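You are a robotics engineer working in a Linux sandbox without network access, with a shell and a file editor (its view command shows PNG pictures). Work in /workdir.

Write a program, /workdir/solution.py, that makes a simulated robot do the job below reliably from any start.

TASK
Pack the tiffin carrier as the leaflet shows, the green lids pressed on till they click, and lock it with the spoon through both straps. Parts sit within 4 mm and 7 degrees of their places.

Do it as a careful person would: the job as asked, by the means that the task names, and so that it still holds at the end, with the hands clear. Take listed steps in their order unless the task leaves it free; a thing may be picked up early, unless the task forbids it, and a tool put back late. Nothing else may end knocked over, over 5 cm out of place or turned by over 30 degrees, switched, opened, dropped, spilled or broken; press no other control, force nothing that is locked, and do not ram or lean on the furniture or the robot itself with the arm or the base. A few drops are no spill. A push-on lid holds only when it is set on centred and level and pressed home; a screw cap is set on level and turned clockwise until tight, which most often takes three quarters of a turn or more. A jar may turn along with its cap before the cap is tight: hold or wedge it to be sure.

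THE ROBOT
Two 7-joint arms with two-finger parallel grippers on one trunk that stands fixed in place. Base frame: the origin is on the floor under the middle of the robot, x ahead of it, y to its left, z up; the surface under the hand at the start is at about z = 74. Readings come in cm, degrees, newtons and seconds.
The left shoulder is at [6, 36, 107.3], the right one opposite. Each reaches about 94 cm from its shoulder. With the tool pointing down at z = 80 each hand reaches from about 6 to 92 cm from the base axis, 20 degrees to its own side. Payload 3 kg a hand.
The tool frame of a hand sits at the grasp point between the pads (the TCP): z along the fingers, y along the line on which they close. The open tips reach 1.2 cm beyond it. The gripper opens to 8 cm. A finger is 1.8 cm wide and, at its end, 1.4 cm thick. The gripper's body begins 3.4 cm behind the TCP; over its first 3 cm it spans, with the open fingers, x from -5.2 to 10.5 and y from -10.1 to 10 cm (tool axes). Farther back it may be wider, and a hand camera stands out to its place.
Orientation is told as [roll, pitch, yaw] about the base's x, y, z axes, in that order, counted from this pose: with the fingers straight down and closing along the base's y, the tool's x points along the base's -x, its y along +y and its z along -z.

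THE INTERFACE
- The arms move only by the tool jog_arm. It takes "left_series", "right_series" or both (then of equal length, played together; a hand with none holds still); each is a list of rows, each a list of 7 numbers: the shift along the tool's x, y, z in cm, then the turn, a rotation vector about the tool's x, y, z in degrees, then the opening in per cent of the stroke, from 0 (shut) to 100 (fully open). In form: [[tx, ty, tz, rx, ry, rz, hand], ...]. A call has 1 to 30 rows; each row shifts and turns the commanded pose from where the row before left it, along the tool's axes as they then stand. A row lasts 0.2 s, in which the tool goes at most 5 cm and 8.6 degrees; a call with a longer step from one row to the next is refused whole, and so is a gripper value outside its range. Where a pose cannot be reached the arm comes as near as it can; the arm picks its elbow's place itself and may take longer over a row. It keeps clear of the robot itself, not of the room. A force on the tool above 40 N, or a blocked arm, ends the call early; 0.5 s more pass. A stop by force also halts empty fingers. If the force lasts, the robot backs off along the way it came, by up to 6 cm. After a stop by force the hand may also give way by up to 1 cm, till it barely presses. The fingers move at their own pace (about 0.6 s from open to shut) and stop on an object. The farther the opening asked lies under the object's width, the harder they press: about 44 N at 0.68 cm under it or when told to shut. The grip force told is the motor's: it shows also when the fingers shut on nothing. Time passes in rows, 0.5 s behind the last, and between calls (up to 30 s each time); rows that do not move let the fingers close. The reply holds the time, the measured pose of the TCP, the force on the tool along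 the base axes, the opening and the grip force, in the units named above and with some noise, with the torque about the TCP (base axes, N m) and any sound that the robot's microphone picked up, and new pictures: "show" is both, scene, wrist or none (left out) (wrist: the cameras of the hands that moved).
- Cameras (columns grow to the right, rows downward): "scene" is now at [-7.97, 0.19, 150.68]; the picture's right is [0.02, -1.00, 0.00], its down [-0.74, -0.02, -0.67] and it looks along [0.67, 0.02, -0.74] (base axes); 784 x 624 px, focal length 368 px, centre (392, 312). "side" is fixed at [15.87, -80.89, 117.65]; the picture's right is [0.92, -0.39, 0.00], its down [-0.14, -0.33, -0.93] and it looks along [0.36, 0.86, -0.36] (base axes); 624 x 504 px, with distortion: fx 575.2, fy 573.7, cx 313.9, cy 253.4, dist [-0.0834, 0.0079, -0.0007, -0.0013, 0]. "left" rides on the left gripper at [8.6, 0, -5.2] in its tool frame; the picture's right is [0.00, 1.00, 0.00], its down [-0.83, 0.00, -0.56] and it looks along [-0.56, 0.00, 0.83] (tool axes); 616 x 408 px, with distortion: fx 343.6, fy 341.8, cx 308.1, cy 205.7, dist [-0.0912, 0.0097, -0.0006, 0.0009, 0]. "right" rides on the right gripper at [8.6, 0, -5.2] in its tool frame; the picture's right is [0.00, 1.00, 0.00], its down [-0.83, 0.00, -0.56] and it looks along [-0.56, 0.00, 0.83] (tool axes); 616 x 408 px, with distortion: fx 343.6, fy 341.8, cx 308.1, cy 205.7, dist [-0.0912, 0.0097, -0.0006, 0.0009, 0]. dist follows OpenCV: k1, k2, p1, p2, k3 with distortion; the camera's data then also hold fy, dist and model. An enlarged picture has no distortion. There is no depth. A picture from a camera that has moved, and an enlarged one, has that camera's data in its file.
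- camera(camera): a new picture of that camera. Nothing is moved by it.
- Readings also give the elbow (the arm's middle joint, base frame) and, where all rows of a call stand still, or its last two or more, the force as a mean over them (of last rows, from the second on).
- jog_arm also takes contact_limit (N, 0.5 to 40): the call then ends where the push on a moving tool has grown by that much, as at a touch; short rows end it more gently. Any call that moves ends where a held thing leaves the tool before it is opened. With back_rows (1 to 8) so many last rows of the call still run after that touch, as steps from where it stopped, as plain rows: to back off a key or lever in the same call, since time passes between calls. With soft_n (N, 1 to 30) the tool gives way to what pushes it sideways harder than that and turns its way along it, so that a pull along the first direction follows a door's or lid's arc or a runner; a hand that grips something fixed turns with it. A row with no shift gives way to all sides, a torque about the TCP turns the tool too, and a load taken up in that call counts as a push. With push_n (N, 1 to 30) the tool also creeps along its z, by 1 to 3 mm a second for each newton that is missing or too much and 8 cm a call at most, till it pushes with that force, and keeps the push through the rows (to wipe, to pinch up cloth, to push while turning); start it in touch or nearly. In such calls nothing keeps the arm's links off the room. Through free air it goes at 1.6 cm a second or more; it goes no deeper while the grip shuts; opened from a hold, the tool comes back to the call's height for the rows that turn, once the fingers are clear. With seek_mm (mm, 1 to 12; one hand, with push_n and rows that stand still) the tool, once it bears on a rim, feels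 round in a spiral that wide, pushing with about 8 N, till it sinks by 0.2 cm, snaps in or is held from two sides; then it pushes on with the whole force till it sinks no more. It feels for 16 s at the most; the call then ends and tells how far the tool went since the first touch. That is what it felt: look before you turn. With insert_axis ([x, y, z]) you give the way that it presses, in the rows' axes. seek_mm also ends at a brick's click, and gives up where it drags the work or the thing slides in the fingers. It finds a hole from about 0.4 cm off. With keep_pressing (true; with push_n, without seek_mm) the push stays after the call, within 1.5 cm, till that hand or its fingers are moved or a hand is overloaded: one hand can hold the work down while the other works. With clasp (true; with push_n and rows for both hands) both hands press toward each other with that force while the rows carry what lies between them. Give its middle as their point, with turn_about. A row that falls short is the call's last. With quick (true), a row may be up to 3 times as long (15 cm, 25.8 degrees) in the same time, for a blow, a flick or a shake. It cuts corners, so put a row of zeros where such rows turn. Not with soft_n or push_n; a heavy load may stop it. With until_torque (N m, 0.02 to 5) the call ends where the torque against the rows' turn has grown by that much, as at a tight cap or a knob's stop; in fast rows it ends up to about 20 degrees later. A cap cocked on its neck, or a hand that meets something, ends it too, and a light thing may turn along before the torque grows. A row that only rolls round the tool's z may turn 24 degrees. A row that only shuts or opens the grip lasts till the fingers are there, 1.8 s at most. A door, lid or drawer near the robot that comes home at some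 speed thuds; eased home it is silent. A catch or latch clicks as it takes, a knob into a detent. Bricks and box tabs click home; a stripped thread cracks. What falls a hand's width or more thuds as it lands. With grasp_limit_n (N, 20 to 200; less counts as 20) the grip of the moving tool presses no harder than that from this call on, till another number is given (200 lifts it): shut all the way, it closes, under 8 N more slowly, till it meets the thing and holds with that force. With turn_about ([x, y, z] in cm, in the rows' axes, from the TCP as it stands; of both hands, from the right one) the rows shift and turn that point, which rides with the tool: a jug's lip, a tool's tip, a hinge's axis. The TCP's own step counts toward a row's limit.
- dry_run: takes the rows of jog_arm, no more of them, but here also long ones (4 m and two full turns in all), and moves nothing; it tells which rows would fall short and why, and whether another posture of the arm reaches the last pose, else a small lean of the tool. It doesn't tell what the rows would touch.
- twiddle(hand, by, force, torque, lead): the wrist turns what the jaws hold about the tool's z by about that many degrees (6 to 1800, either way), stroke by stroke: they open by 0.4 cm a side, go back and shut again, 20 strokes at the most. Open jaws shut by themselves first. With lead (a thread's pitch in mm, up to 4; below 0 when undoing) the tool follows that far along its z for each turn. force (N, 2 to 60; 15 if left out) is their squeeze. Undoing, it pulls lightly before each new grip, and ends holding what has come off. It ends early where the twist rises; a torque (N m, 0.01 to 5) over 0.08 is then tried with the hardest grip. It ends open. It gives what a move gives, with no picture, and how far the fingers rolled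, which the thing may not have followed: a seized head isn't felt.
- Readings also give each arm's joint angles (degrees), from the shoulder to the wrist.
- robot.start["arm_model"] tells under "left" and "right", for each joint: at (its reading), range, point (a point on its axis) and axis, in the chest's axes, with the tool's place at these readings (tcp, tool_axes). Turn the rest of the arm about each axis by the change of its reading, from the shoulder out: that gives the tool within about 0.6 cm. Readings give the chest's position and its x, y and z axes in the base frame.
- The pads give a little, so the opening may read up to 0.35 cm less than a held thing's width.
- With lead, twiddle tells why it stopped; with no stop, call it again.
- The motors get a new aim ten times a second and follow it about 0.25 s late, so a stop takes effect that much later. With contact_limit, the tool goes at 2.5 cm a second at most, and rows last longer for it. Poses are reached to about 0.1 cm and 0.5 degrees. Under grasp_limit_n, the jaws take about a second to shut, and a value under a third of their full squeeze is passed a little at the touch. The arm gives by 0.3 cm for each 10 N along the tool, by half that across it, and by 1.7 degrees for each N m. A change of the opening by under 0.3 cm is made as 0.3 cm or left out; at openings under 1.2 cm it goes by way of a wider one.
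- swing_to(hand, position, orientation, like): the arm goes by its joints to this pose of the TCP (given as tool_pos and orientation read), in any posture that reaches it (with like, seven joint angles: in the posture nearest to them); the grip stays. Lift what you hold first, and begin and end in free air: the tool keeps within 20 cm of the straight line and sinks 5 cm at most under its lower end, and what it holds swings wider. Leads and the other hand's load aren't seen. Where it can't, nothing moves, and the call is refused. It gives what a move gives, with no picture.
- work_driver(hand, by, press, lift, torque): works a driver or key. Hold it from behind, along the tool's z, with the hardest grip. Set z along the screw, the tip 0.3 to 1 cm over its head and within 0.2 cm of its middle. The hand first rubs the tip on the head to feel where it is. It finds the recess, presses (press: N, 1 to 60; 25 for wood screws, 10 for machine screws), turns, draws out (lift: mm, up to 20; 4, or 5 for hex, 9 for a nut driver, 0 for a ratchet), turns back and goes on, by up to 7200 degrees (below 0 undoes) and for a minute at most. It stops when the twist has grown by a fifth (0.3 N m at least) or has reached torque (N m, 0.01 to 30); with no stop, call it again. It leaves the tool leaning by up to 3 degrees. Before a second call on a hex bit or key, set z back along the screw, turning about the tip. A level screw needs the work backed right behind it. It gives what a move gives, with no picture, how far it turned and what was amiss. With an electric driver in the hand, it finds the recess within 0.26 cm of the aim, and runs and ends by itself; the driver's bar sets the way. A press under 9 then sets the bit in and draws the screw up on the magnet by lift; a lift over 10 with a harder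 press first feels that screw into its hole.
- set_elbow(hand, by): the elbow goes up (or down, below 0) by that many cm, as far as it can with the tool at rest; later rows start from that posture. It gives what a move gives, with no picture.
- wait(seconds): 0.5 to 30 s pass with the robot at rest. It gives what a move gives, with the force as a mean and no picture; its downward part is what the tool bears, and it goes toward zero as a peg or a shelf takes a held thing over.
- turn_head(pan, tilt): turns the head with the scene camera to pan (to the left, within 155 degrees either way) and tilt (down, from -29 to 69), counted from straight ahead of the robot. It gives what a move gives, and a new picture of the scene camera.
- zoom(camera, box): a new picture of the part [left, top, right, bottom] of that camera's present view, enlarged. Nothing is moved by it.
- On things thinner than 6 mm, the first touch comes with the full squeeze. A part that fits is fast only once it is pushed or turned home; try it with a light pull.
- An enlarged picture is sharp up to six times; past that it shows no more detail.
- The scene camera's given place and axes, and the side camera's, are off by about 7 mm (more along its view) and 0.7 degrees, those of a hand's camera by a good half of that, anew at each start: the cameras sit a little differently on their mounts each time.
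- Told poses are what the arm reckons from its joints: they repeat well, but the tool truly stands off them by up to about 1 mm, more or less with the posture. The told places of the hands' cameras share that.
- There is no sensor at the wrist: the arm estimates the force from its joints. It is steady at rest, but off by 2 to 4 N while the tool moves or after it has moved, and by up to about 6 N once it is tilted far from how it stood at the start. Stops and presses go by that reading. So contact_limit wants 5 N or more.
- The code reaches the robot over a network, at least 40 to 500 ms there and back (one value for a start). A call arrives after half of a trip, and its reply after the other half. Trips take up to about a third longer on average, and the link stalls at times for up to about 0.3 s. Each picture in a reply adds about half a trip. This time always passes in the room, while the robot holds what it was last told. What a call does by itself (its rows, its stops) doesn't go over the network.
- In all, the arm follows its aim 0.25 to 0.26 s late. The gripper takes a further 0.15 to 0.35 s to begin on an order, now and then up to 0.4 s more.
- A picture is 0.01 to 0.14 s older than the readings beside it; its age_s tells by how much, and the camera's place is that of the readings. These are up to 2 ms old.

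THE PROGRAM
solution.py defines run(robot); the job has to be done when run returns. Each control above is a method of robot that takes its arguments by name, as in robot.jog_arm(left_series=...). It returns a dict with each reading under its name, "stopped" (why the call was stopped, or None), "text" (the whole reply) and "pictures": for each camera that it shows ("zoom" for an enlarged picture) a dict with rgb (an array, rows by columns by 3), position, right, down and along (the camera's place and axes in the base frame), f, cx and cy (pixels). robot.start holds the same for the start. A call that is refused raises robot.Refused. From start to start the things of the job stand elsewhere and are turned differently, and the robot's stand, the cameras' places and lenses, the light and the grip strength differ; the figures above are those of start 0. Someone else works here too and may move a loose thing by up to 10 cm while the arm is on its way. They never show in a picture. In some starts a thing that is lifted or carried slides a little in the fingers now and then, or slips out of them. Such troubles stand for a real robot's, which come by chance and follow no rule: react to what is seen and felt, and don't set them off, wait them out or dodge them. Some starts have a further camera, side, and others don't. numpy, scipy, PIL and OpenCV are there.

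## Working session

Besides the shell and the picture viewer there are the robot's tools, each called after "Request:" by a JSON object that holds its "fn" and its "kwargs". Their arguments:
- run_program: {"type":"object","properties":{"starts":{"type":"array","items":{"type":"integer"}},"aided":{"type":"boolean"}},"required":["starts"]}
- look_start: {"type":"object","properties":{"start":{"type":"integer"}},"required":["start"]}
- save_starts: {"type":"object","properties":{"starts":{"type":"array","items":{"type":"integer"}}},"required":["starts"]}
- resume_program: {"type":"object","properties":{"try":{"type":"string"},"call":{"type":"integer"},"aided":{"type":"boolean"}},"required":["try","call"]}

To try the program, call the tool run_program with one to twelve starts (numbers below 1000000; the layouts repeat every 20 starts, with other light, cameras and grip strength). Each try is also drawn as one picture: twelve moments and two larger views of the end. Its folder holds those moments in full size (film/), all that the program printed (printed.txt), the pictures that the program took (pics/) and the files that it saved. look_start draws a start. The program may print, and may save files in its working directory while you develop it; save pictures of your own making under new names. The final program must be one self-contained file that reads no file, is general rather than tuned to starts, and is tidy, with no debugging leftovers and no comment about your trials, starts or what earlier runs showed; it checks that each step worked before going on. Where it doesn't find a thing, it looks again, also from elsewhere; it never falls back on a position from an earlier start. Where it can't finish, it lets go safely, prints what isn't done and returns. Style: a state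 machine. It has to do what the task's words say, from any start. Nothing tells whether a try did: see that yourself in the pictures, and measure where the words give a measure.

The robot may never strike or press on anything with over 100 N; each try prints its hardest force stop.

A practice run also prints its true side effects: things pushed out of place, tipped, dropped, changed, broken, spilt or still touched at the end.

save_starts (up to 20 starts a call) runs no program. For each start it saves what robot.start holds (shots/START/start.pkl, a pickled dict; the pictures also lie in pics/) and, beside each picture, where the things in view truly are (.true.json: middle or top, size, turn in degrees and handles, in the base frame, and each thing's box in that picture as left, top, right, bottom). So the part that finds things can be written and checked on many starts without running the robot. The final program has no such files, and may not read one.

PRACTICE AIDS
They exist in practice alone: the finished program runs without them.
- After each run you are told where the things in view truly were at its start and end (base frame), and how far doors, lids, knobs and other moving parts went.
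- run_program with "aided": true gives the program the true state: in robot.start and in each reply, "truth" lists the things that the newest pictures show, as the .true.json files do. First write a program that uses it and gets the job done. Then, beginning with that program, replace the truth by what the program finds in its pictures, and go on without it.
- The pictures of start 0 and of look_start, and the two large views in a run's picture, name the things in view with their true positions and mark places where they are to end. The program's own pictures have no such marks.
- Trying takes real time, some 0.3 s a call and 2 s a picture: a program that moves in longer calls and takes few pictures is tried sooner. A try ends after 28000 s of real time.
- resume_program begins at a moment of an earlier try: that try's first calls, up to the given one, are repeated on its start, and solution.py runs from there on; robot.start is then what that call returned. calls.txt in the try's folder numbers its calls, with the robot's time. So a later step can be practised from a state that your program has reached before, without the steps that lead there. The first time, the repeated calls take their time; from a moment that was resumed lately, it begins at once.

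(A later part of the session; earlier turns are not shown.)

```bash
cd /workdir && cat src/p6_job.py
```

```text
# ---------------------------------------------------------------- the state machine

VISITS = 12
ANY_WAY = (0.3, 0.3, 0.3, 4.0, 4.0, 2.0)
UP_OR_DOWN = (0.003, 0.1, 0.5, 0.3, 4.0, 0.01)
LEVEL = (0.003, 0.1, 0.5, 0.3, 0.3, 0.01)
FEELERS = [(0, 0), (0, 0), (0.15, 0), (-0.15, 0), (0, 0.25), (0, -0.25), (0.3, 0), (-0.3, 0)]


class Job:
    """Each state is a method that does its piece of the work and returns the next state."""

    def __init__(self, robot):
        self.link = Link(robot)
        self.arms = [Arm(self.link, side) for side in ("left", "right")]
        self.world = World()
        self.head_mount, self.calibrated = np.eye(4), False
        self.todo = list(STEPS)
        self.visits, self.sought = collections.Counter(), set()
        self.plan = self.in_hand = self.origin = self.last_seen = None
        self.head_view = self.side_mount = self.lid = None
        self.clicks = 0

    def run(self):
        state = self.survey
        while state is not None:
            self.visits[state] += 1
            if self.visits[state] > VISITS:
                state = self.give_up
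            try:
                state = state()
            except Slipped:
                state = self.recover
            except (Blocked, self.link.robot.Refused):
                state = self.back_off

    # ---- what the states share

    @property
    def step(self):
        return self.todo[0]

    @property
    def handling(self):
        return HANDLING[self.step.name]

    @property
    def arm(self):
        return self.plan.arm

    @property
    def held(self):
        return Thing(self.step.name, self.arm.pose @ self.in_hand)

    def other(self, arm):
        return self.arms[arm is self.arms[0]]

    def hand_for(self, pose):
        """The hand's pose that gives the held part a pose in the carrier's frame.

        After jams it feels around that pose, across the way in."""
        tight, wide = FEELERS[self.visits[self.unjam] % len(FEELERS)]
        feeler = shift(0, wide, tight) if self.step.name == "spoon" else shift(tight, wide, 0)
        return self.world.carrier.pose @ feeler @ pose @ inverse(self.in_hand)

    def overview(self):
        """Finds the fixtures with the head's camera, and returns its enlarged views around them."""
        world = self.world
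        for arm in self.arms:
            arm.park()
        self.head_view = whole = View(self.link.picture("scene"), self.head_mount)
        for name in FIXTURES:
            if not world.named(name):
                world.find([whole], name)
        ends = [tray.pose[:3, 3] for tray in world.named(*TRAYS)]
        if len(ends) < 2:
            ends = box((52,), (24, -40), (TABLE,))
        return [View(self.link.picture("scene", middle, 0.34), self.head_mount)
                for middle in whole.project(np.linspace(*ends, 3))[0]]

    def look_down(self, arm, target, distance, aside, slope):
        """The hand camera's view of a point from over everything, or None if it cannot get there."""
        heading = arm.azimuth(shift(*target)) + arm.sign * aside
        obstacles = self.world.obstacles()
        for extra in (0, 3, 6, 9):
            hand = look_pose(target, distance + extra, heading, slope)
            if (hand[2, 3] > TABLE + 23 and clearance(hand, arm.width, obstacles) > 2.5
                    and arm.strain(hand, obstacles) < 2.0):
                self.other(arm).park()
                arm.travel(hand)
                return arm.look()
        return None

    def measure_held(self, view):
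        """Corrects the held part's pose in the hand, and tells whether it still sits well there."""
        held, carrier, handling = self.held, self.world.carrier, self.handling
        if view.share(held, [carrier]) < 0.6 * Camera(view.told, view.mount).share(held, ()):
            return True
        starts = [shift(z=-sag) @ held.pose @ turn(y=tilt)
                  for tilt in ((0, 7, -7) if handling.guided else (0,))
                  for sag in (0, 0.4, 0.8, -0.3)]
        freedom = ANY_WAY if handling.guided else LEVEL if handling.soft else UP_OR_DOWN
        likeness, pose = fit_free([view], held, [carrier], starts, freedom)
        if (likeness < (GLIMPSED if handling.soft else FOUND)
                or tilt_of(inverse(held.pose) @ pose) > (15 if handling.guided else 8)):
            return handling.soft and self.arm.holds
        if not handling.guided:
            pose[:3, :3] = held.pose[:3, :3]
        self.in_hand = inverse(self.arm.pose) @ pose
        return True

    def has_room(self):
        """Whether the hand can take the part to its place the way that it now holds it."""
        goal, obstacles = self.hand_for(self.plan.release), self.world.obstacles()
        return (clearance(goal, self.handling.loose, obstacles) > -0.3
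                and self.arm.strain(goal, obstacles) < np.inf)

    def take_bearings(self):
        """Measures the held part and the carrier in one view; tells whether the part can go in."""
        world, view = self.world, self.arm.look()
        if self.step.name != "spoon" and not self.measure_held(view):
            return False
        view.hiders = [*view.hiders, self.held]
        if not world.locate(view, world.carrier):
            world.forget(world.carrier)
            return False
        return self.has_room()

    # ---- finding things

    def survey(self):
        """Takes stock of the table with the head's camera."""
        self.world.things = []
        views = self.overview()
        for name in filter(self.lacking, KINDS):
            self.world.find(views, name, self.lacking(name))
        return self.choose if self.calibrated else self.calibrate

    def lacking(self, name):
        """How many things of a kind are still needed, and not known to be anywhere."""
        needed = sum(step.name == name for step in self.todo) + (name == "carrier")
        return max(0, needed - len(self.world.named(name)))

    def missing(self):
        """The kind of thing to look for, if any; later parts are looked for only once."""
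        later = (step.name for step in self.todo if step.name not in self.sought)
        return next(filter(self.lacking, ("carrier", self.step.name, *later)), None)

    def calibrate(self):
        """Finds out how the cameras sit, from views all round the parts on each side."""
        world, offsets, seen = self.world, [], []
        loose = world.named(*HANDLING)
        middle = np.mean([thing.pose[1, 3] for thing in world.named("carrier") or loose] or [0.0])
        for arm in self.arms:
            group = [thing for thing in loose if arm.sign * (thing.pose[1, 3] - middle) > 0
                     and world.floor(thing.pose) > TABLE]
            if len(group) < 2:
                return self.survey
            target = np.mean([thing.pose[:3, 3] for thing in group], axis=0) + (0, 0, 2)
            views = [self.look_down(arm, target, 30, aside, slope)
                     for aside, slope in ((90, 75), (10, 60), (-80, 75), (-170, 70))]
            views = [view for view in views if view]
            offsets.append(sweep(views[0], Thing("group", np.eye(4), Stack(group)), (), 5.0))
            for thing in group:
                thing.pose = offsets[-1] @ thing.pose
            group = [thing for thing in group
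                     if refine(views[0], thing, world.others(thing), 1.8).likeness > FOUND]
            fit(list(itertools.product(views, group)), {thing: standing(thing) for thing in group},
                world.others(), [(arm.mount, [0.4] * 6)], (12, 8, 4, 2))
            seen += group
        view = self.head_view
        self.head_mount[:] = inverse(view.told) @ np.mean(offsets, axis=0) @ view.pose
        fit([(view, thing) for thing in seen], {}, (), [(self.head_mount, [0.7] * 6)], (8, 4, 2))
        self.calibrated = True
        return self.survey

    def search(self):
        """Looks for what is missing: where it was, with the head, and all over the table."""
        name = self.missing()
        self.sought.add(name)
        if any(self.world.find(views, name) for views in self.sights()) or name != self.missing():
            return self.choose
        may_be_inside = self.visits[self.lift] and self.visits[self.search] < 3
        return self.inspect if may_be_inside else self.give_up

    def sights(self):
        def from_above(place, *asides):
            arm = self.arms[int(place[1] < 0)]
            views = (self.look_down(arm, place, 36, aside, 75) for aside in asides)
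            return ([view] for view in views if view)

        if self.last_seen is not None:
            yield from from_above(raised(self.last_seen, TABLE)[:3, 3], 0, -90)
        yield self.overview()
        for y, x in itertools.product((-50, -25, 0, 25, 50), (45, 70)):
            yield from from_above(np.array([x, y, TABLE]), 0)

    # ---- taking a part

    def choose(self):
        """Picks the part, the arm and the hold for the next step."""
        if not self.todo:
            return self.finish
        if self.missing():
            return self.search
        plan = best_plan(self.arms, self.world, self.step)
        if plan is None:
            return self.survey
        self.plan = plan
        self.other(self.arm).park()
        if self.world.in_carrier(plan.thing):
            self.arm.opening = self.handling.loose
            self.arm.travel(raised(self.grasp_pose(), CRUISE))
            return self.grasp
        return self.approach

    def approach(self):
        """Looks at the part and its neighbours from high up, and at the part from close by."""
        arm, world, thing = self.arm, self.world, self.plan.thing
        arm.opening = self.handling.wide
        near = [other for other in world.others(thing) if other.name != "leaflet"
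                and gap(other.pose, thing.pose) < (24 if other is world.carrier else 15)]
        wanted = [thing, *(other for other in near if other is world.carrier)]
        arm.travel(world.vantage(arm, raised(self.grasp_pose(), CRUISE), wanted))
        view, moved = arm.look(), False
        for other in (thing, *near):
            if view.share(other, world.others(other)) > 0.5 and not world.locate(view, other):
                moved |= world.follow(view, other)
        if moved:
            return self.choose
        arm.travel(shift(z=8) @ self.grasp_pose())
        if world.locate(arm.look(), thing):
            return self.grasp
        self.last_seen = thing.pose
        world.forget(thing)
        return self.choose

    def grasp_pose(self):
        """The planned hold on the part where it is now, with the finger tips off the floor."""
        hand = self.plan.thing.pose @ self.plan.twist @ self.plan.hold
        tips = apply(hand, box((-0.9, 0.9), (-3.5, 3.5), (1.2,)))[:, 2].min()
        return shift(z=max(0.0, self.world.floor(hand) + 0.12 - tips)) @ hand

    def grasp(self):
        """Feels its way down around the part, and checks that the jaws shut on it."""
        arm, thing, hand = self.arm, self.plan.thing, self.grasp_pose()
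        inside = self.world.in_carrier(thing)
        above = raised(hand, CRUISE - 4) if inside else shift(z=3.0) @ hand
        if arm.settle(above) and arm.feel(hand) < 0.4:
            (arm.pinch if self.handling.soft else arm.grip)(self.handling.tight)
            if arm.holds and abs(arm.width - self.handling.width) < 0.35:
                arm.load = arm.width
                self.in_hand = inverse(arm.pose) @ thing.pose @ self.plan.twist
                self.in_hand[1, 3] = inverse(self.plan.hold)[1, 3]
                self.origin = self.origin if inside else thing.pose @ self.plan.twist
                self.world.forget(thing)
                return self.lift
            arm.grip(self.handling.loose if inside else self.handling.wide)
        self.world.misses.append(hand)
        arm.move(raised(arm.pose, CRUISE), step=1.5)
        if inside:
            self.world.forget(thing)
        return self.inspect if inside else self.choose

    def lift(self):
        """Takes the part up, or out the way it went in."""
        arm, held = self.arm, self.held
        out = shift(z=4.0) @ held.pose
        if self.world.in_carrier(held):
            carrier = self.world.carrier.pose
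            out = carrier @ entry(held.name, inverse(carrier) @ held.pose)
        arm.move(out @ inverse(self.in_hand), step=0.8)
        self.clicks = self.link.clicks
        return self.carry if self.plan.put < np.inf else self.set_aside

    def set_aside(self):
        """Puts the part back, or down where both arms reach it, to be taken anew."""
        arm, name = self.arm, self.step.name
        pose = self.origin
        if self.plan.put == np.inf or arm.strain(pose @ inverse(self.in_hand),
                                                 self.world.obstacles()) == np.inf:
            pose = resting_place(arm, self.world, name, self.in_hand, upright((50, 0, 0), yaw_of(pose)))
        if pose is None:
            return self.give_up
        self.put_down(pose)
        return self.choose

    def put_down(self, pose):
        arm, hand = self.arm, pose @ inverse(self.in_hand)
        self.other(arm).park()
        arm.travel(shift(z=6.0) @ hand)
        arm.feel(hand)
        arm.grip(self.handling.wide)
        self.world.things.append(Thing(self.step.name, pose))
        arm.move(raised(arm.pose, CRUISE), step=2.0)

    # ---- putting it in

    def carry(self):
        """Brings the part over the carrier, and looks whether that still stands where it did."""
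        arm, world = self.arm, self.world
        over = raised(self.hand_for(entry(self.step.name, self.plan.release)), CRUISE)
        arm.travel(world.vantage(arm, over, [world.carrier], [Thing(self.step.name, self.in_hand)]))
        return self.align if self.take_bearings() else self.set_aside

    def align(self):
        """Lines the part up with its way in, till a look leaves nothing to correct."""
        way_in = entry(self.step.name, self.plan.release)
        if self.arm.pose[2, 3] > CRUISE - 1:
            self.arm.travel(self.hand_for(way_in))
        if self.step.name == "spoon":
            return self.aim_spoon
        for _ in range(3):
            self.arm.settle(self.hand_for(way_in))
            if not self.take_bearings():
                return self.set_aside
            if self.arm.miss(self.hand_for(way_in)) < 0.3:
                break
        return self.lower if self.arm.settle(self.hand_for(way_in)) else self.set_aside

    def lower(self):
        """Takes the part down, and feels whether it gets to its place."""
        arm, handling, release = self.arm, self.handling, self.plan.release
        halt = raised(release, STRAP_TOP - 0.7) if handling.guided else shift(z=2.0) @ release
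        if arm.feel(self.hand_for(halt)) > 0.3:
            return self.unjam
        if not handling.guided and self.carrier_moved():
            return self.unjam
        missing = arm.feel(self.hand_for(release))
        return self.release if missing + min(handling.drop, 0.0) < 0.3 else self.unjam

    def carrier_moved(self):
        """Whether a look from inside the carrier, which is too close to measure it, shows a shift."""
        carrier = self.world.carrier
        before = carrier.pose
        self.world.locate(self.arm.look(hiders=[self.held]), carrier)
        seen, carrier.pose = carrier.pose, before
        return gap(seen, before) > 0.6

    def aim_spoon(self):
        """Measures the spoon against the carrier with both hands' cameras, and corrects its aim."""
        arm, helper, world = self.arm, self.other(self.arm), self.world
        way_in = entry("spoon", self.plan.place)
        way = [self.hand_for(way_in), self.hand_for(self.plan.place)]
        arm.settle(way[0])
        lookout = side_look(helper, arm, world, self.held, way)
        if lookout is None:
            return self.set_aside
        if helper.miss(lookout) > 3.0:
            helper.travel(lookout)
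        for _ in range(3):
            self.side_mount = helper.mount.copy()
            view = self.side_view(apply(self.held.pose, SPOON_TIP))
            match = fit([(view, world.carrier)], {}, [self.held], [(view.mount, [0.2] * 6)],
                        (12, 6, 3))[0]
            starts = [arm.pose @ turn(y=tilt) @ self.in_hand
                      for tilt in sorted(np.arange(-30.0, 30.1, 1.5), key=abs)]
            likeness, pose = fit_free([view, arm.look()], self.held, [world.carrier], starts,
                                      np.multiply(ANY_WAY, 0.5))
            if min(match.quality, likeness) < FOUND:
                helper.park()
                return self.carry if self.visits[self.aim_spoon] % 2 else self.set_aside
            self.in_hand = inverse(arm.pose) @ pose
            error = arm.miss(self.hand_for(way_in))
            if error > 1.0:
                return self.aim_spoon if self.has_room() else self.set_aside
            arm.settle(self.hand_for(way_in))
            if error < 0.12:
                break
        return self.thread

    def side_view(self, target):
        arm = self.arm
        view = self.other(arm).look(target, [Thing("palm", arm.pose, PALM),
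                                             *fingers(arm.pose, arm.width)])
        view.mount = self.side_mount
        return view

    def thread(self):
        """Slides the spoon through the straps, and watches at each that it pushes nothing along."""
        arm, carrier, place = self.arm, self.world.carrier, self.plan.place
        home = self.step.seat + SPOON_TIP[0]
        for tip in (-STRAP + 0.8, STRAP + 0.8):
            if arm.feel(self.hand_for(place @ shift(x=tip - home))) > 0.3:
                return self.unjam
            hole = (0, 0, np.mean(HOLE))
            view, trial = self.side_view(apply(carrier.pose, hole)), carrier.at(carrier.pose.copy())
            fit([(view, trial)], {trial: [0.5, 0.05, 0.05, 0.1, 2.0, 0.3]}, [self.held], (), (20, 8, 3))
            if abs(apply(inverse(carrier.pose) @ trial.pose, hole)[0]) > 0.35:
                return self.unjam
        return self.release if arm.feel(self.hand_for(place)) < 0.25 else self.unjam

    def unjam(self):
        """Takes a part that did not get to its place back out, for another go."""
        self.withdraw()
        if self.visits[self.unjam] % 4:
            return self.align
        self.world.misses.append(self.hand_for(self.plan.release))
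        return self.set_aside

    def withdraw(self):
        """If the held part is on its way into the carrier, takes it back out along that way."""
        release = self.plan.release
        start, end = (apply(self.world.carrier.pose, pose[:3, 3])
                      for pose in (entry(self.step.name, release), release))
        out, here = unit(start - end), self.held.pose[:3, 3]
        way = (start - here) @ out
        if way > 0.0 and np.linalg.norm(start - here - way * out) < 4.0:
            self.arm.move(shift(*way * out) @ self.arm.pose, step=0.6)

    def release(self):
        arm, self.last_seen = self.arm, self.held.pose
        arm.grip(self.handling.loose)
        self.other(arm).park()
        arm.move(shift(z=3.0) @ arm.pose, step=0.5)
        arm.move(raised(arm.pose, CRUISE), step=2.0)
        return self.inspect

    def inspect(self):
        """Looks whether the part sits in a seat that was free; if it does, the step is done."""
        world, carrier, name = self.world, self.world.carrier, self.step.name
        views = self.two_views()
        places = sorted((carrier.pose @ poses[0] for poses in free_seats(carrier.shape.parts, self.step)),
                        key=lambda place: gap(place, carrier.pose @ self.plan.place))
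        part = Thing(name, places[0])
        starts = places + [sweep(views[0], part.at(shift(z=z) @ part.pose), [carrier], radius)
                           for z, radius in ((0, 1.5), (1, 3.0), (2, 3.0))]
        likeness, part.pose = fit_free(views, part, [carrier], starts, ANY_WAY)
        if likeness < FOUND or is_packed(carrier.shape.parts, name, inverse(carrier.pose) @ part.pose):
            return self.choose
        place = min(places, key=lambda place: gap(place, part.pose))
        lid, clicked = name == "green lid", self.link.clicks > self.clicks
        seated = (gap(place, part.pose) < 0.4 and tilt_of(part.pose) < 7
                  and abs(part.pose[2, 3] - place[2, 3]) < (0.9 if lid else 0.45))
        if lid and not clicked and seated and self.visits[self.press] < 2 * self.visits[self.lift]:
            self.lid = part.at(upright((*part.pose[:2, 3], place[2, 3])))
            return self.press
        if not (clicked if lid else seated):
            world.things.append(part)
            return self.choose
        part.pose = place
        fit([(view, part) for view in views], {part: standing(part, 0.3, 1.0)}, [carrier], (), (6, 3))
        world.pack(part.at(inverse(carrier.pose) @ part.pose))
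        self.todo.pop(0)
        self.visits.clear()
        world.misses.clear()
        return self.choose

    def two_views(self):
        """Views of the part's place from two points apart, with the carrier measured in them."""
        arm, world, carrier = self.arm, self.world, self.world.carrier
        arm.opening = 8.0
        self.other(arm).park()
        views, hands = [], []
        for _ in range(2):
            part = Thing(self.step.name, carrier.pose @ self.plan.place)
            over = raised(part.pose @ self.plan.hold, CRUISE)
            hands.append(world.vantage(arm, over, [part, carrier], away_from=hands))
            arm.travel(hands[-1])
            views.append(arm.look())
            world.locate(views[-1], carrier, [part])
        fit([(view, carrier) for view in views], {carrier: standing(carrier)}, [part], (), (4, 2))
        return views

    def press(self):
        """Presses the lid with the shut fingers, harder each time, and listens for its click."""
        choice = press_pose([self.arm, self.other(self.arm)], self.world, self.lid)
        if choice is None:
            return self.give_up
        arm, hand = choice
        self.other(arm).park()
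        arm.opening = 0.0
        arm.travel(raised(hand, TABLE + STRAP_TOP + 3))
        arm.settle(raised(hand, TABLE + STRAP_TOP + 3))
        arm.feel(shift(z=1.0) @ hand)
        for limit in (8, 18, 30):
            if self.link.clicks == self.clicks:
                arm.move(shift(z=-0.04 * limit) @ hand, step=0.15, contact_limit=limit)
        arm.move(shift(z=2.0) @ hand, step=0.5)
        arm.move(raised(hand, CRUISE), step=2.0)
        return self.inspect

    # ---- troubles and ends

    def recover(self):
        """When the grip has gone slack, looks whether the part is gone, and where it must be."""
        arm, self.last_seen = self.arm, self.held.pose
        if abs(arm.width - self.handling.width) < min(0.25, self.handling.width / 2):
            arm.load = arm.width
            self.withdraw()
            if fit_free([arm.look()], self.held, [self.world.carrier], [self.held.pose],
                        UP_OR_DOWN)[0] > FOUND:
                return self.carry
        arm.grip(self.handling.loose)
        arm.move(raised(arm.pose, max(arm.pose[2, 3], CRUISE)), step=1.5)
        return self.inspect

    def back_off(self):
        """After a blocked or refused move, lifts the hands and goes on from what can be seen."""
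        for arm in self.arms:
            if arm.load:
                self.withdraw()
            if arm.pose[2, 3] < CRUISE:
                arm.move(raised(arm.pose, CRUISE), step=1.0)
        return self.carry if any(arm.load for arm in self.arms) else self.survey

    def finish(self):
        for arm in self.arms:
            arm.park()
        print("The carrier is packed and locked.")

    def give_up(self):
        """Puts down what is held, clears the hands and tells what is left."""
        try:
            if self.plan and self.arm.load:
                self.withdraw()
                self.put_down(self.origin)
            for arm in self.arms:
                arm.park()
        except (Slipped, Blocked, self.link.robot.Refused):
            print("The hands could not be cleared.")
        print("Not done:", ", ".join(step.name for step in self.todo) or "nothing")


def run(robot):
    Job(robot).run()
```

```bash
cd /workdir && cat dev/wrap.py dev/ed.py dev/f.sh dev/build.sh dev/show.py dev/vis.py dev/t8.py; ls runs | tail -30
```

```text
# ======== dev wrapper ========
import pickle, time, traceback, os, sys
cv2.setNumThreads(1)
_N={'tin tray':'tin tray','lunch tray':'lunch tray','tiffin leaflet':'leaflet','tiffin carrier frame':'carrier','rice tin':'rice tin','small inner plate':'inner plate','empty tiffin tin':'empty tin','tiffin lid':'tiffin lid','tiffin handle':'handle','long locking spoon':'spoon','chutney pot':'chutney pot','small white idli':'idli','green pot lid':'green lid'}
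_log=open('log.txt','w',buffering=1); _J={}; _calls=[0,0]; _dump=open('fits.pkl','wb')
def L(*a): print(*a,file=_log)
def r2(x,n=2): return str(np.round(np.asarray(x,float),n).tolist()).replace(' ','')
def _truth(thing):
    best=None
    for t in _J['job'].link.state.get('truth') or []:
        if _N.get(t['name'])==thing.name:
            c=apply(thing.pose,(7.55,0,0) if thing.name=='spoon' else (0,0,0))
            d=np.r_[c[:2]-t['centre'][:2],thing.pose[2,3]-t['foot_top_z'][0]]
            if best is None or np.linalg.norm(d)<np.linalg.norm(best[0]): best=d,t
    if best is None: return ''
    p=thing.shape.period
    return 'err%s'%r2(best[0])+(' yaw%.1f'%(wrap(2*(yaw_of(thing.pose)-best[1]['yaw']))/2) if p else '')+(' TILT%s'%best[1]['tilt'] if best[1]['tilt'] else '')
def _pack(t): return (t.name,t.pose.copy(),[_pack(p) for p in t.shape.parts] if isinstance(t.shape,Stack) else None)
_call=Link.call
def call(self,control,**a):
    try: r=_call(self,control,**a)
    except Exception as e: L('     REFUSED',control,str(e)[:200]); raise
    _calls[0]+=1
    for p in r.get('pictures',{}).values(): _calls[1]+=1; p['file']='p%d%s'%(_calls[1],a.get('camera','s')[0].upper() if control=='zoom' else a.get('camera','s')[0])
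    extra=[l for l in r['text'].split('\n') if l.startswith('heard')]
    if r.get('stopped') or extra:
        s='left' if 'left_series' in a else 'right'
        L('     #%d'%_calls[0],control,(r.get('stopped') or '')[:90],extra,'F',r.get(s+'_wrist_force'),r.get(s+'_tool_pos'))
    j=_J.get('job')
    if j and j.plan and j.todo and j.arm.load and r.get('truth'):
        h=j.arm.pose; c=apply(j.held.pose,j.held.shape.middle)
        ts=[t for t in r['truth'] if _N.get(t['name'])==j.step.name]
        if ts:
            t=min(ts,key=lambda t:np.linalg.norm(np.array(t['centre'])-c)); now=np.r_[apply(inverse(h),t['centre']),t['tilt'],wrap(2*(t['yaw']-yaw_of(h@DOWN)))/2]
            ref=_J.get('inhand')
            if ref is not None and (np.abs(now-ref)>(.2,.2,.2,6.5 if j.step.name=='chutney pot' else 2.5,5)).any(): L('     #%d SLIDE'%_calls[0],j.step.name,_J['state'],r2(now-ref,1),'w',j.arm.width,'z %.0f'%h[2,3]); ref=None
            if ref is None: _J['inhand']=now
    else: _J['inhand']=None
    return r
Link.call=call
_vi=View.__init__
def vi(self,picture,mount,hiders=()):
    _vi(self,picture,mount,hiders); self.file=picture.get('file')
View.__init__=vi
def _rec(tag,views,thing,others,start,score):
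    pickle.dump(dict(tag=tag,state=_J.get('state'),views=[(v.file,v.mount.copy(),[_pack(h) for h in v.hiders]) for v in views],thing=_pack(thing),others=[_pack(o) for o in others],start=start,score=score,truth=_J['job'].link.state.get('truth')),_dump); _dump.flush()
_refine=refine; _last={}
def refine(view,thing,others,*a,**k):
    m=_refine(view,thing,others,*a,**k); _last.setdefault('m',[]).append(m); return m
_locate=World.locate
def locate(self,view,thing,hiders=()):
    old=thing.pose.copy(); _last['m']=[]; ok=_locate(self,view,thing,hiders); m=next((m for m in _last['m'] if m.thing.pose is thing.pose),None) or max(_last['m'],key=lambda m:m.likeness)
    d=inverse(old)@m.thing.pose
    L('   loc',view.file,thing.name,'L%.2f q%.2f n%d'%(m.likeness,m.quality,m.count),'d',r2(d[:3,3]),round(yaw_of(d),1),_truth(m.thing),'' if ok else 'NOT FOUND')
    _rec('loc',[view],m.thing,m.others,old,m.likeness); return ok
World.locate=locate
_find=World.find
def find(self,views,name,count=1):
    n=len(self.things); _last['det']=[]; _last['m']=[]; ok=_find(self,views,name,count)
    L('   find',views[0].file,name,*[r2(t.pose[:2,3],1)+' '+_truth(t) for t in self.things[n:]],r2(sorted([s for s,_ in _last['det']] or [m.likeness for m in _last['m']])[::-1][:4])); _last['m']=[]; return ok
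World.find=find
_detect=detect
def detect(*a):
    _last['det']=_detect(*a); return _last['det']
_ff=fit_free
def fit_free(views,thing,others,starts,*a):
    s,p=_ff(views,thing,others,starts,*a); d=inverse(starts[0])@p
    L('   free',[v.file for v in views],thing.name,'L%.2f'%s,'d',r2(d[:3,3]),r2(turn_of(d),1),_truth(thing.at(p)))
    _rec('free',views,thing.at(p.copy()),others,starts[0].copy(),s); return s,p
_feel=Arm.feel
def feel(self,goal,*a):
    m=_feel(self,goal,*a); L('   feel %.2f'%m,'miss %.2f'%self.miss(goal),'F',self.reading('wrist_force')); return m
Arm.feel=feel
_grip=Arm.grip
def grip(self,o):
    _grip(self,o); L('   grip',o,self.width,self.reading('gripper_force'),'F',self.reading('wrist_force'))
Arm.grip=grip
_travel=Arm.travel
def travel(self,goal):
    _travel(self,goal)
    if self.miss(goal)>.4 or abs(self.reading('joint angles')[2])>55: L('   travel miss %.2f'%self.miss(goal),r2(goal[:3,3],0),r2(self.reading('joint angles'),0))
Arm.travel=travel
_swing=Arm.swing
def swing(self,goal):
    t=self.link.state['time']; ok=_swing(self,goal); a=self.solve(goal)
    if not ok or np.abs(a-self.reading('joint angles')).max()>12: L('   swing',ok,r2(goal[:3,3],0),a is not None and r2(a,0),r2(self.reading('joint angles'),0),'dt %.0f'%(self.link.state['time']-t))
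    return ok
Arm.swing=swing
_bp=best_plan
def best_plan(*a):
    p=_bp(*a)
    if p: L('   plan',p.arm.side,'take %.1f put %.1f'%(p.take,p.put),r2(p.thing.pose[:3,3],1),'yaw',round(yaw_of(p.thing.pose@p.twist)),'place',r2(p.place[:3,3]),round(yaw_of(p.place)))
    return p
best_plan.__doc__=None
def _state(name):
    f=getattr(Job,name)
    def g(self):
        _J['job']=self; _J['state']=name
        L('#%d t=%.0f cpu=%.0f'%(_calls[0],self.link.state['time'],time.process_time()),name.upper(),self.todo[0].name if self.todo else '')
        if name in('search','unjam','set_aside','recover','back_off','give_up') and self.visits[getattr(self,name)]<3: print(name,self.todo[0].name if self.todo else '','#%d'%_calls[0],end='; ')
        if name=='choose' and not self.visits[self.approach] and (SKIP and len(STEPS)-len(self.todo)>=SKIP): return None
        return f(self)
    setattr(Job,name,g)
SKIP=0
for _n in 'survey calibrate search choose approach grasp lift set_aside carry align lower aim_spoon thread unjam release inspect press recover back_off finish give_up'.split():
    if hasattr(Job,_n): _state(_n)
_run=run
def run(robot):
    try: _run(robot)
    except Exception: print(traceback.format_exc()[-900:]); L(traceback.format_exc())
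    j=_J['job']; print('t=%.0f cpu=%.0f calls=%d'%(j.link.state['time'],time.process_time(),_calls[0])); _log.close(); _dump.close()
def sub(f,a,b,n=1):
    s=open(f).read(); assert s.count(a)>=1,(f,a); open(f,'w').write(s.replace(a,b) if n==0 else s.replace(a,b,n))
def between(f,a,b,new):
    s=open(f).read(); i=s.index(a); j=s.index(b,i) if b else len(s); open(f,'w').write(s[:i]+new+s[j:])
P0,P1,P2,P3,P4,P5,P6=['/workdir/src/'+n+'.py' for n in 'p0_base p1_shapes p2_vision p3_arm p4_world p5_plan p6_job'.split()]
W='/workdir/dev/wrap.py'
f () 
{ 
    awk -v a=$2 -v b=$3 '/^#/{n=substr($1,2)+0} n>=a&&n<=b' runs/$1/log.txt | sed 's/ cpu=[0-9]*//; s/stopped in row \([0-9]*\) ([a-z ]*): the force on the tool changed.*\[\] /TOUCH row \1 /' | cut -c1-${4:-150}
}
#!/bin/bash
cd /workdir; cat src/p*.py > solution.py; [ "$1" = final ] || cat dev/wrap.py >> solution.py; python3 -m py_compile solution.py && wc -l solution.py
# usage: show.py run scale pic[:thing] ...  -> /tmp/show.png, draws recorded fits on the pictures
import sys; sys.path.insert(0,'/workdir/dev')
from vis import *
run='/workdir/runs/'+sys.argv[1]; scale=float(sys.argv[2]); R=fits(run); ims=[]
for a in sys.argv[3:]:
    name,_,which=a.partition(':')
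    recs=[(r,i) for r in R for i,v in enumerate(r['views']) if v[0]==name and which in r['thing'][0]]
    if not recs or which=='raw':
        im=cv2.imread(picfile(run,name)); ims.append(cv2.resize(im,None,fx=scale,fy=scale,interpolation=cv2.INTER_CUBIC)); continue
    r,i=recs[-1]; v=views_of(run,r)[i]; things=[unpack(q['thing']) for q,_ in recs]
    others=[unpack(o) for o in r['others'] if not any(o[0]==t.name and np.linalg.norm(o[1][:3,3]-t.pose[:3,3])<2 for t in things)]
    v.hiders=[h for h in v.hiders if not any(h.name==t.name and np.linalg.norm(h.pose[:3,3]-t.pose[:3,3])<2 for t in things)]
    ims.append(draw(v,things,scale,others,crop=40 if which else None))
for k,im in enumerate(ims): cv2.imwrite('/tmp/s%d.png'%k,im)
H=max(i.shape[0] for i in ims); W=max(i.shape[1] for i in ims); cols=min(len(ims),max(1,1500//W)); rows=-(-len(ims)//cols)
M=np.zeros((H*rows,W*cols,3),np.uint8)
for k,im in enumerate(ims): M[k//cols*H:k//cols*H+im.shape[0],k%cols*W:k%cols*W+im.shape[1]]=im
cv2.imwrite('/tmp/show.png',M); print(M.shape)
import pickle,glob,time,sys
import numpy as np, cv2
G={}
for f in sorted(glob.glob('/workdir/src/p*.py')): exec(compile(open(f).read(),f,'exec'),G)
globals().update({k:v for k,v in G.items() if not k.startswith('__')})
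NAMES={'tin tray':'tin tray','lunch tray':'lunch tray','tiffin leaflet':'leaflet','tiffin carrier frame':'frame','rice tin':'rice tin','small inner plate':'inner plate','empty tiffin tin':'empty tin','tiffin lid':'tiffin lid','tiffin handle':'handle','long locking spoon':'spoon','chutney pot':'chutney pot','small white idli':'idli','green pot lid':'green lid'}
def true_things(TT):
    out=[]
    for t in TT or []:
        if t['name'] not in NAMES: continue
        n=NAMES[t['name']]; z=t['foot_top_z'][0]
        p=upright((*t['centre'][:2],z),t['yaw'])
        if n=='spoon': p=p@shift(7.6,0,0)@turn(z=180)
        th=Thing(n,p); th.tilt=t['tilt']; out.append(th)
    return out
def draw(view,things,scale=1,others=(),crop=None):
    im=np.uint8(np.clip(view.rgb*200,0,255))[:,:,::-1].copy()
    im=cv2.resize(im,None,fx=scale,fy=scale,interpolation=cv2.INTER_CUBIC); allp=[]
    for t in things:
        m=Match(view,t,[o for o in [*things,*others] if o is not t],3)
        if not m.count: continue
        px=view.project(m.points)[0]; w=m.pull(np.zeros(m.count),1.2)[1]; allp.append(px)
        for p,k in zip(px,w):
            cv2.circle(im,tuple(np.int32(((p+.5)*scale-.5)*16)),14 if scale<2 else 20,(255,80,0) if k>.5 else (0,0,255),-1,cv2.LINE_AA,4)
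        cv2.putText(im,'%.2f'%m.quality,tuple(np.int32(px.mean(0)*scale)),0,.5,(0,255,255),1)
    if crop and allp:
        p=np.vstack(allp)*scale; a=np.maximum(p.min(0)-crop,0).astype(int); b=(p.max(0)+crop).astype(int); im=im[a[1]:b[1],a[0]:b[0]]
    return im
sys.path.insert(0,'/workdir/dev')
from mont import mont
def shots(run): return pickle.load(open(run+'/shots.pkl','rb'))
RUNS=sorted(f[:-10] for f in glob.glob('/workdir/runs/01[23]_*/shots.pkl'))
import json,re,os
from PIL import Image
def picfile(run,name):
    fs=[f for f in sorted(glob.glob(run+'/pics/*.png'),key=lambda f:int(os.path.basename(f).split('_')[0])) if not os.path.basename(f).startswith('000_')]
    return fs[int(re.search(r'\d+',name).group())-1]
def load_pic(f):
    p=json.load(open(f[:-4]+'.json')); p['rgb']=np.array(Image.open(f).convert('RGB')); return p
def unpack(t):
    n,p,parts=t
    sh=Stack([unpack(q) for q in parts]) if parts else {'finger':FINGER,'palm':PALM}.get(n)
    return Thing(n,p.copy(),sh)
def fits(run):
    out=[];f=open(run+'/fits.pkl','rb')
    while True:
        try: out.append(pickle.load(f))
        except Exception: return out
def views_of(run,rec): return [View(load_pic(picfile(run,n)),m,[unpack(h) for h in hs]) for n,m,hs in rec['views']]
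import sys; sys.path.insert(0,'/workdir/dev')
from vis import *
ims=[]
for run in sys.argv[1:]:
  run='/workdir/runs/'+run
  for r in fits(run):
    if r['tag']=='free' and r['thing'][0]=='idli' and r['state']=='inspect':
        vs=views_of(run,r); car=unpack(r['others'][0]); tin=[p for p in car.shape.parts if p.name=='empty tin'][-1]
        tr=[t for t in r['truth'] if 'idli' in t['name']]
        for v in vs:
          out=[]
          for s in (1,-1):
            p=raised(car.pose@tin.pose@shift(s*SEAT),84.2)
            there=any(np.linalg.norm(np.array(t['centre'])-p[:3,3]-(0,0,1.1))<1 for t in tr)
            pts=apply(p,np.vstack([circle(1.6,1.9,count=12),circle(.8,2.1,count=6)])); rgb=v.rgb[v.index(v.project(pts)[0])]
            out.append((there,'%s rg %.3f bg %.3f g %.2f'%('IDLI' if there else 'ring',np.median(np.log(rgb[:,0]/rgb[:,1])),np.median(np.log(rgb[:,2]/rgb[:,1])),np.median(rgb[:,1]))))
          print(run[-10:],*[o[1] for o in sorted(out)],sep=' | ')
          c=v.project(apply(car.pose,(0,0,12)))[0].astype(int); im=np.uint8(np.clip(v.rgb*200,0,255))[:,:,::-1]
          ims.append(cv2.resize(cv2.getRectSubPix(np.ascontiguousarray(im),(180,180),tuple(map(float,c))),None,fx=1.6,fy=1.6,interpolation=cv2.INTER_CUBIC))
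        break
while len(ims)%5: ims.append(ims[0]*0)
cv2.imwrite('/tmp/show.png',np.vstack([np.hstack(ims[i:i+5]) for i in range(0,len(ims),5)]))
017_start0
018_start0
019_start0
019_start1
019_start2
019_start3
020_start1
020_start3
020_start4
020_start5
020_start6
020_start7
020_start8
020_start9
021_start0
021_start2
021_start7
021_start8
021_start9
022_start0
022_start7
022_start9
023_start10
023_start11
023_start12
023_start4
023_start5
023_start7
023_start8
023_start9
```

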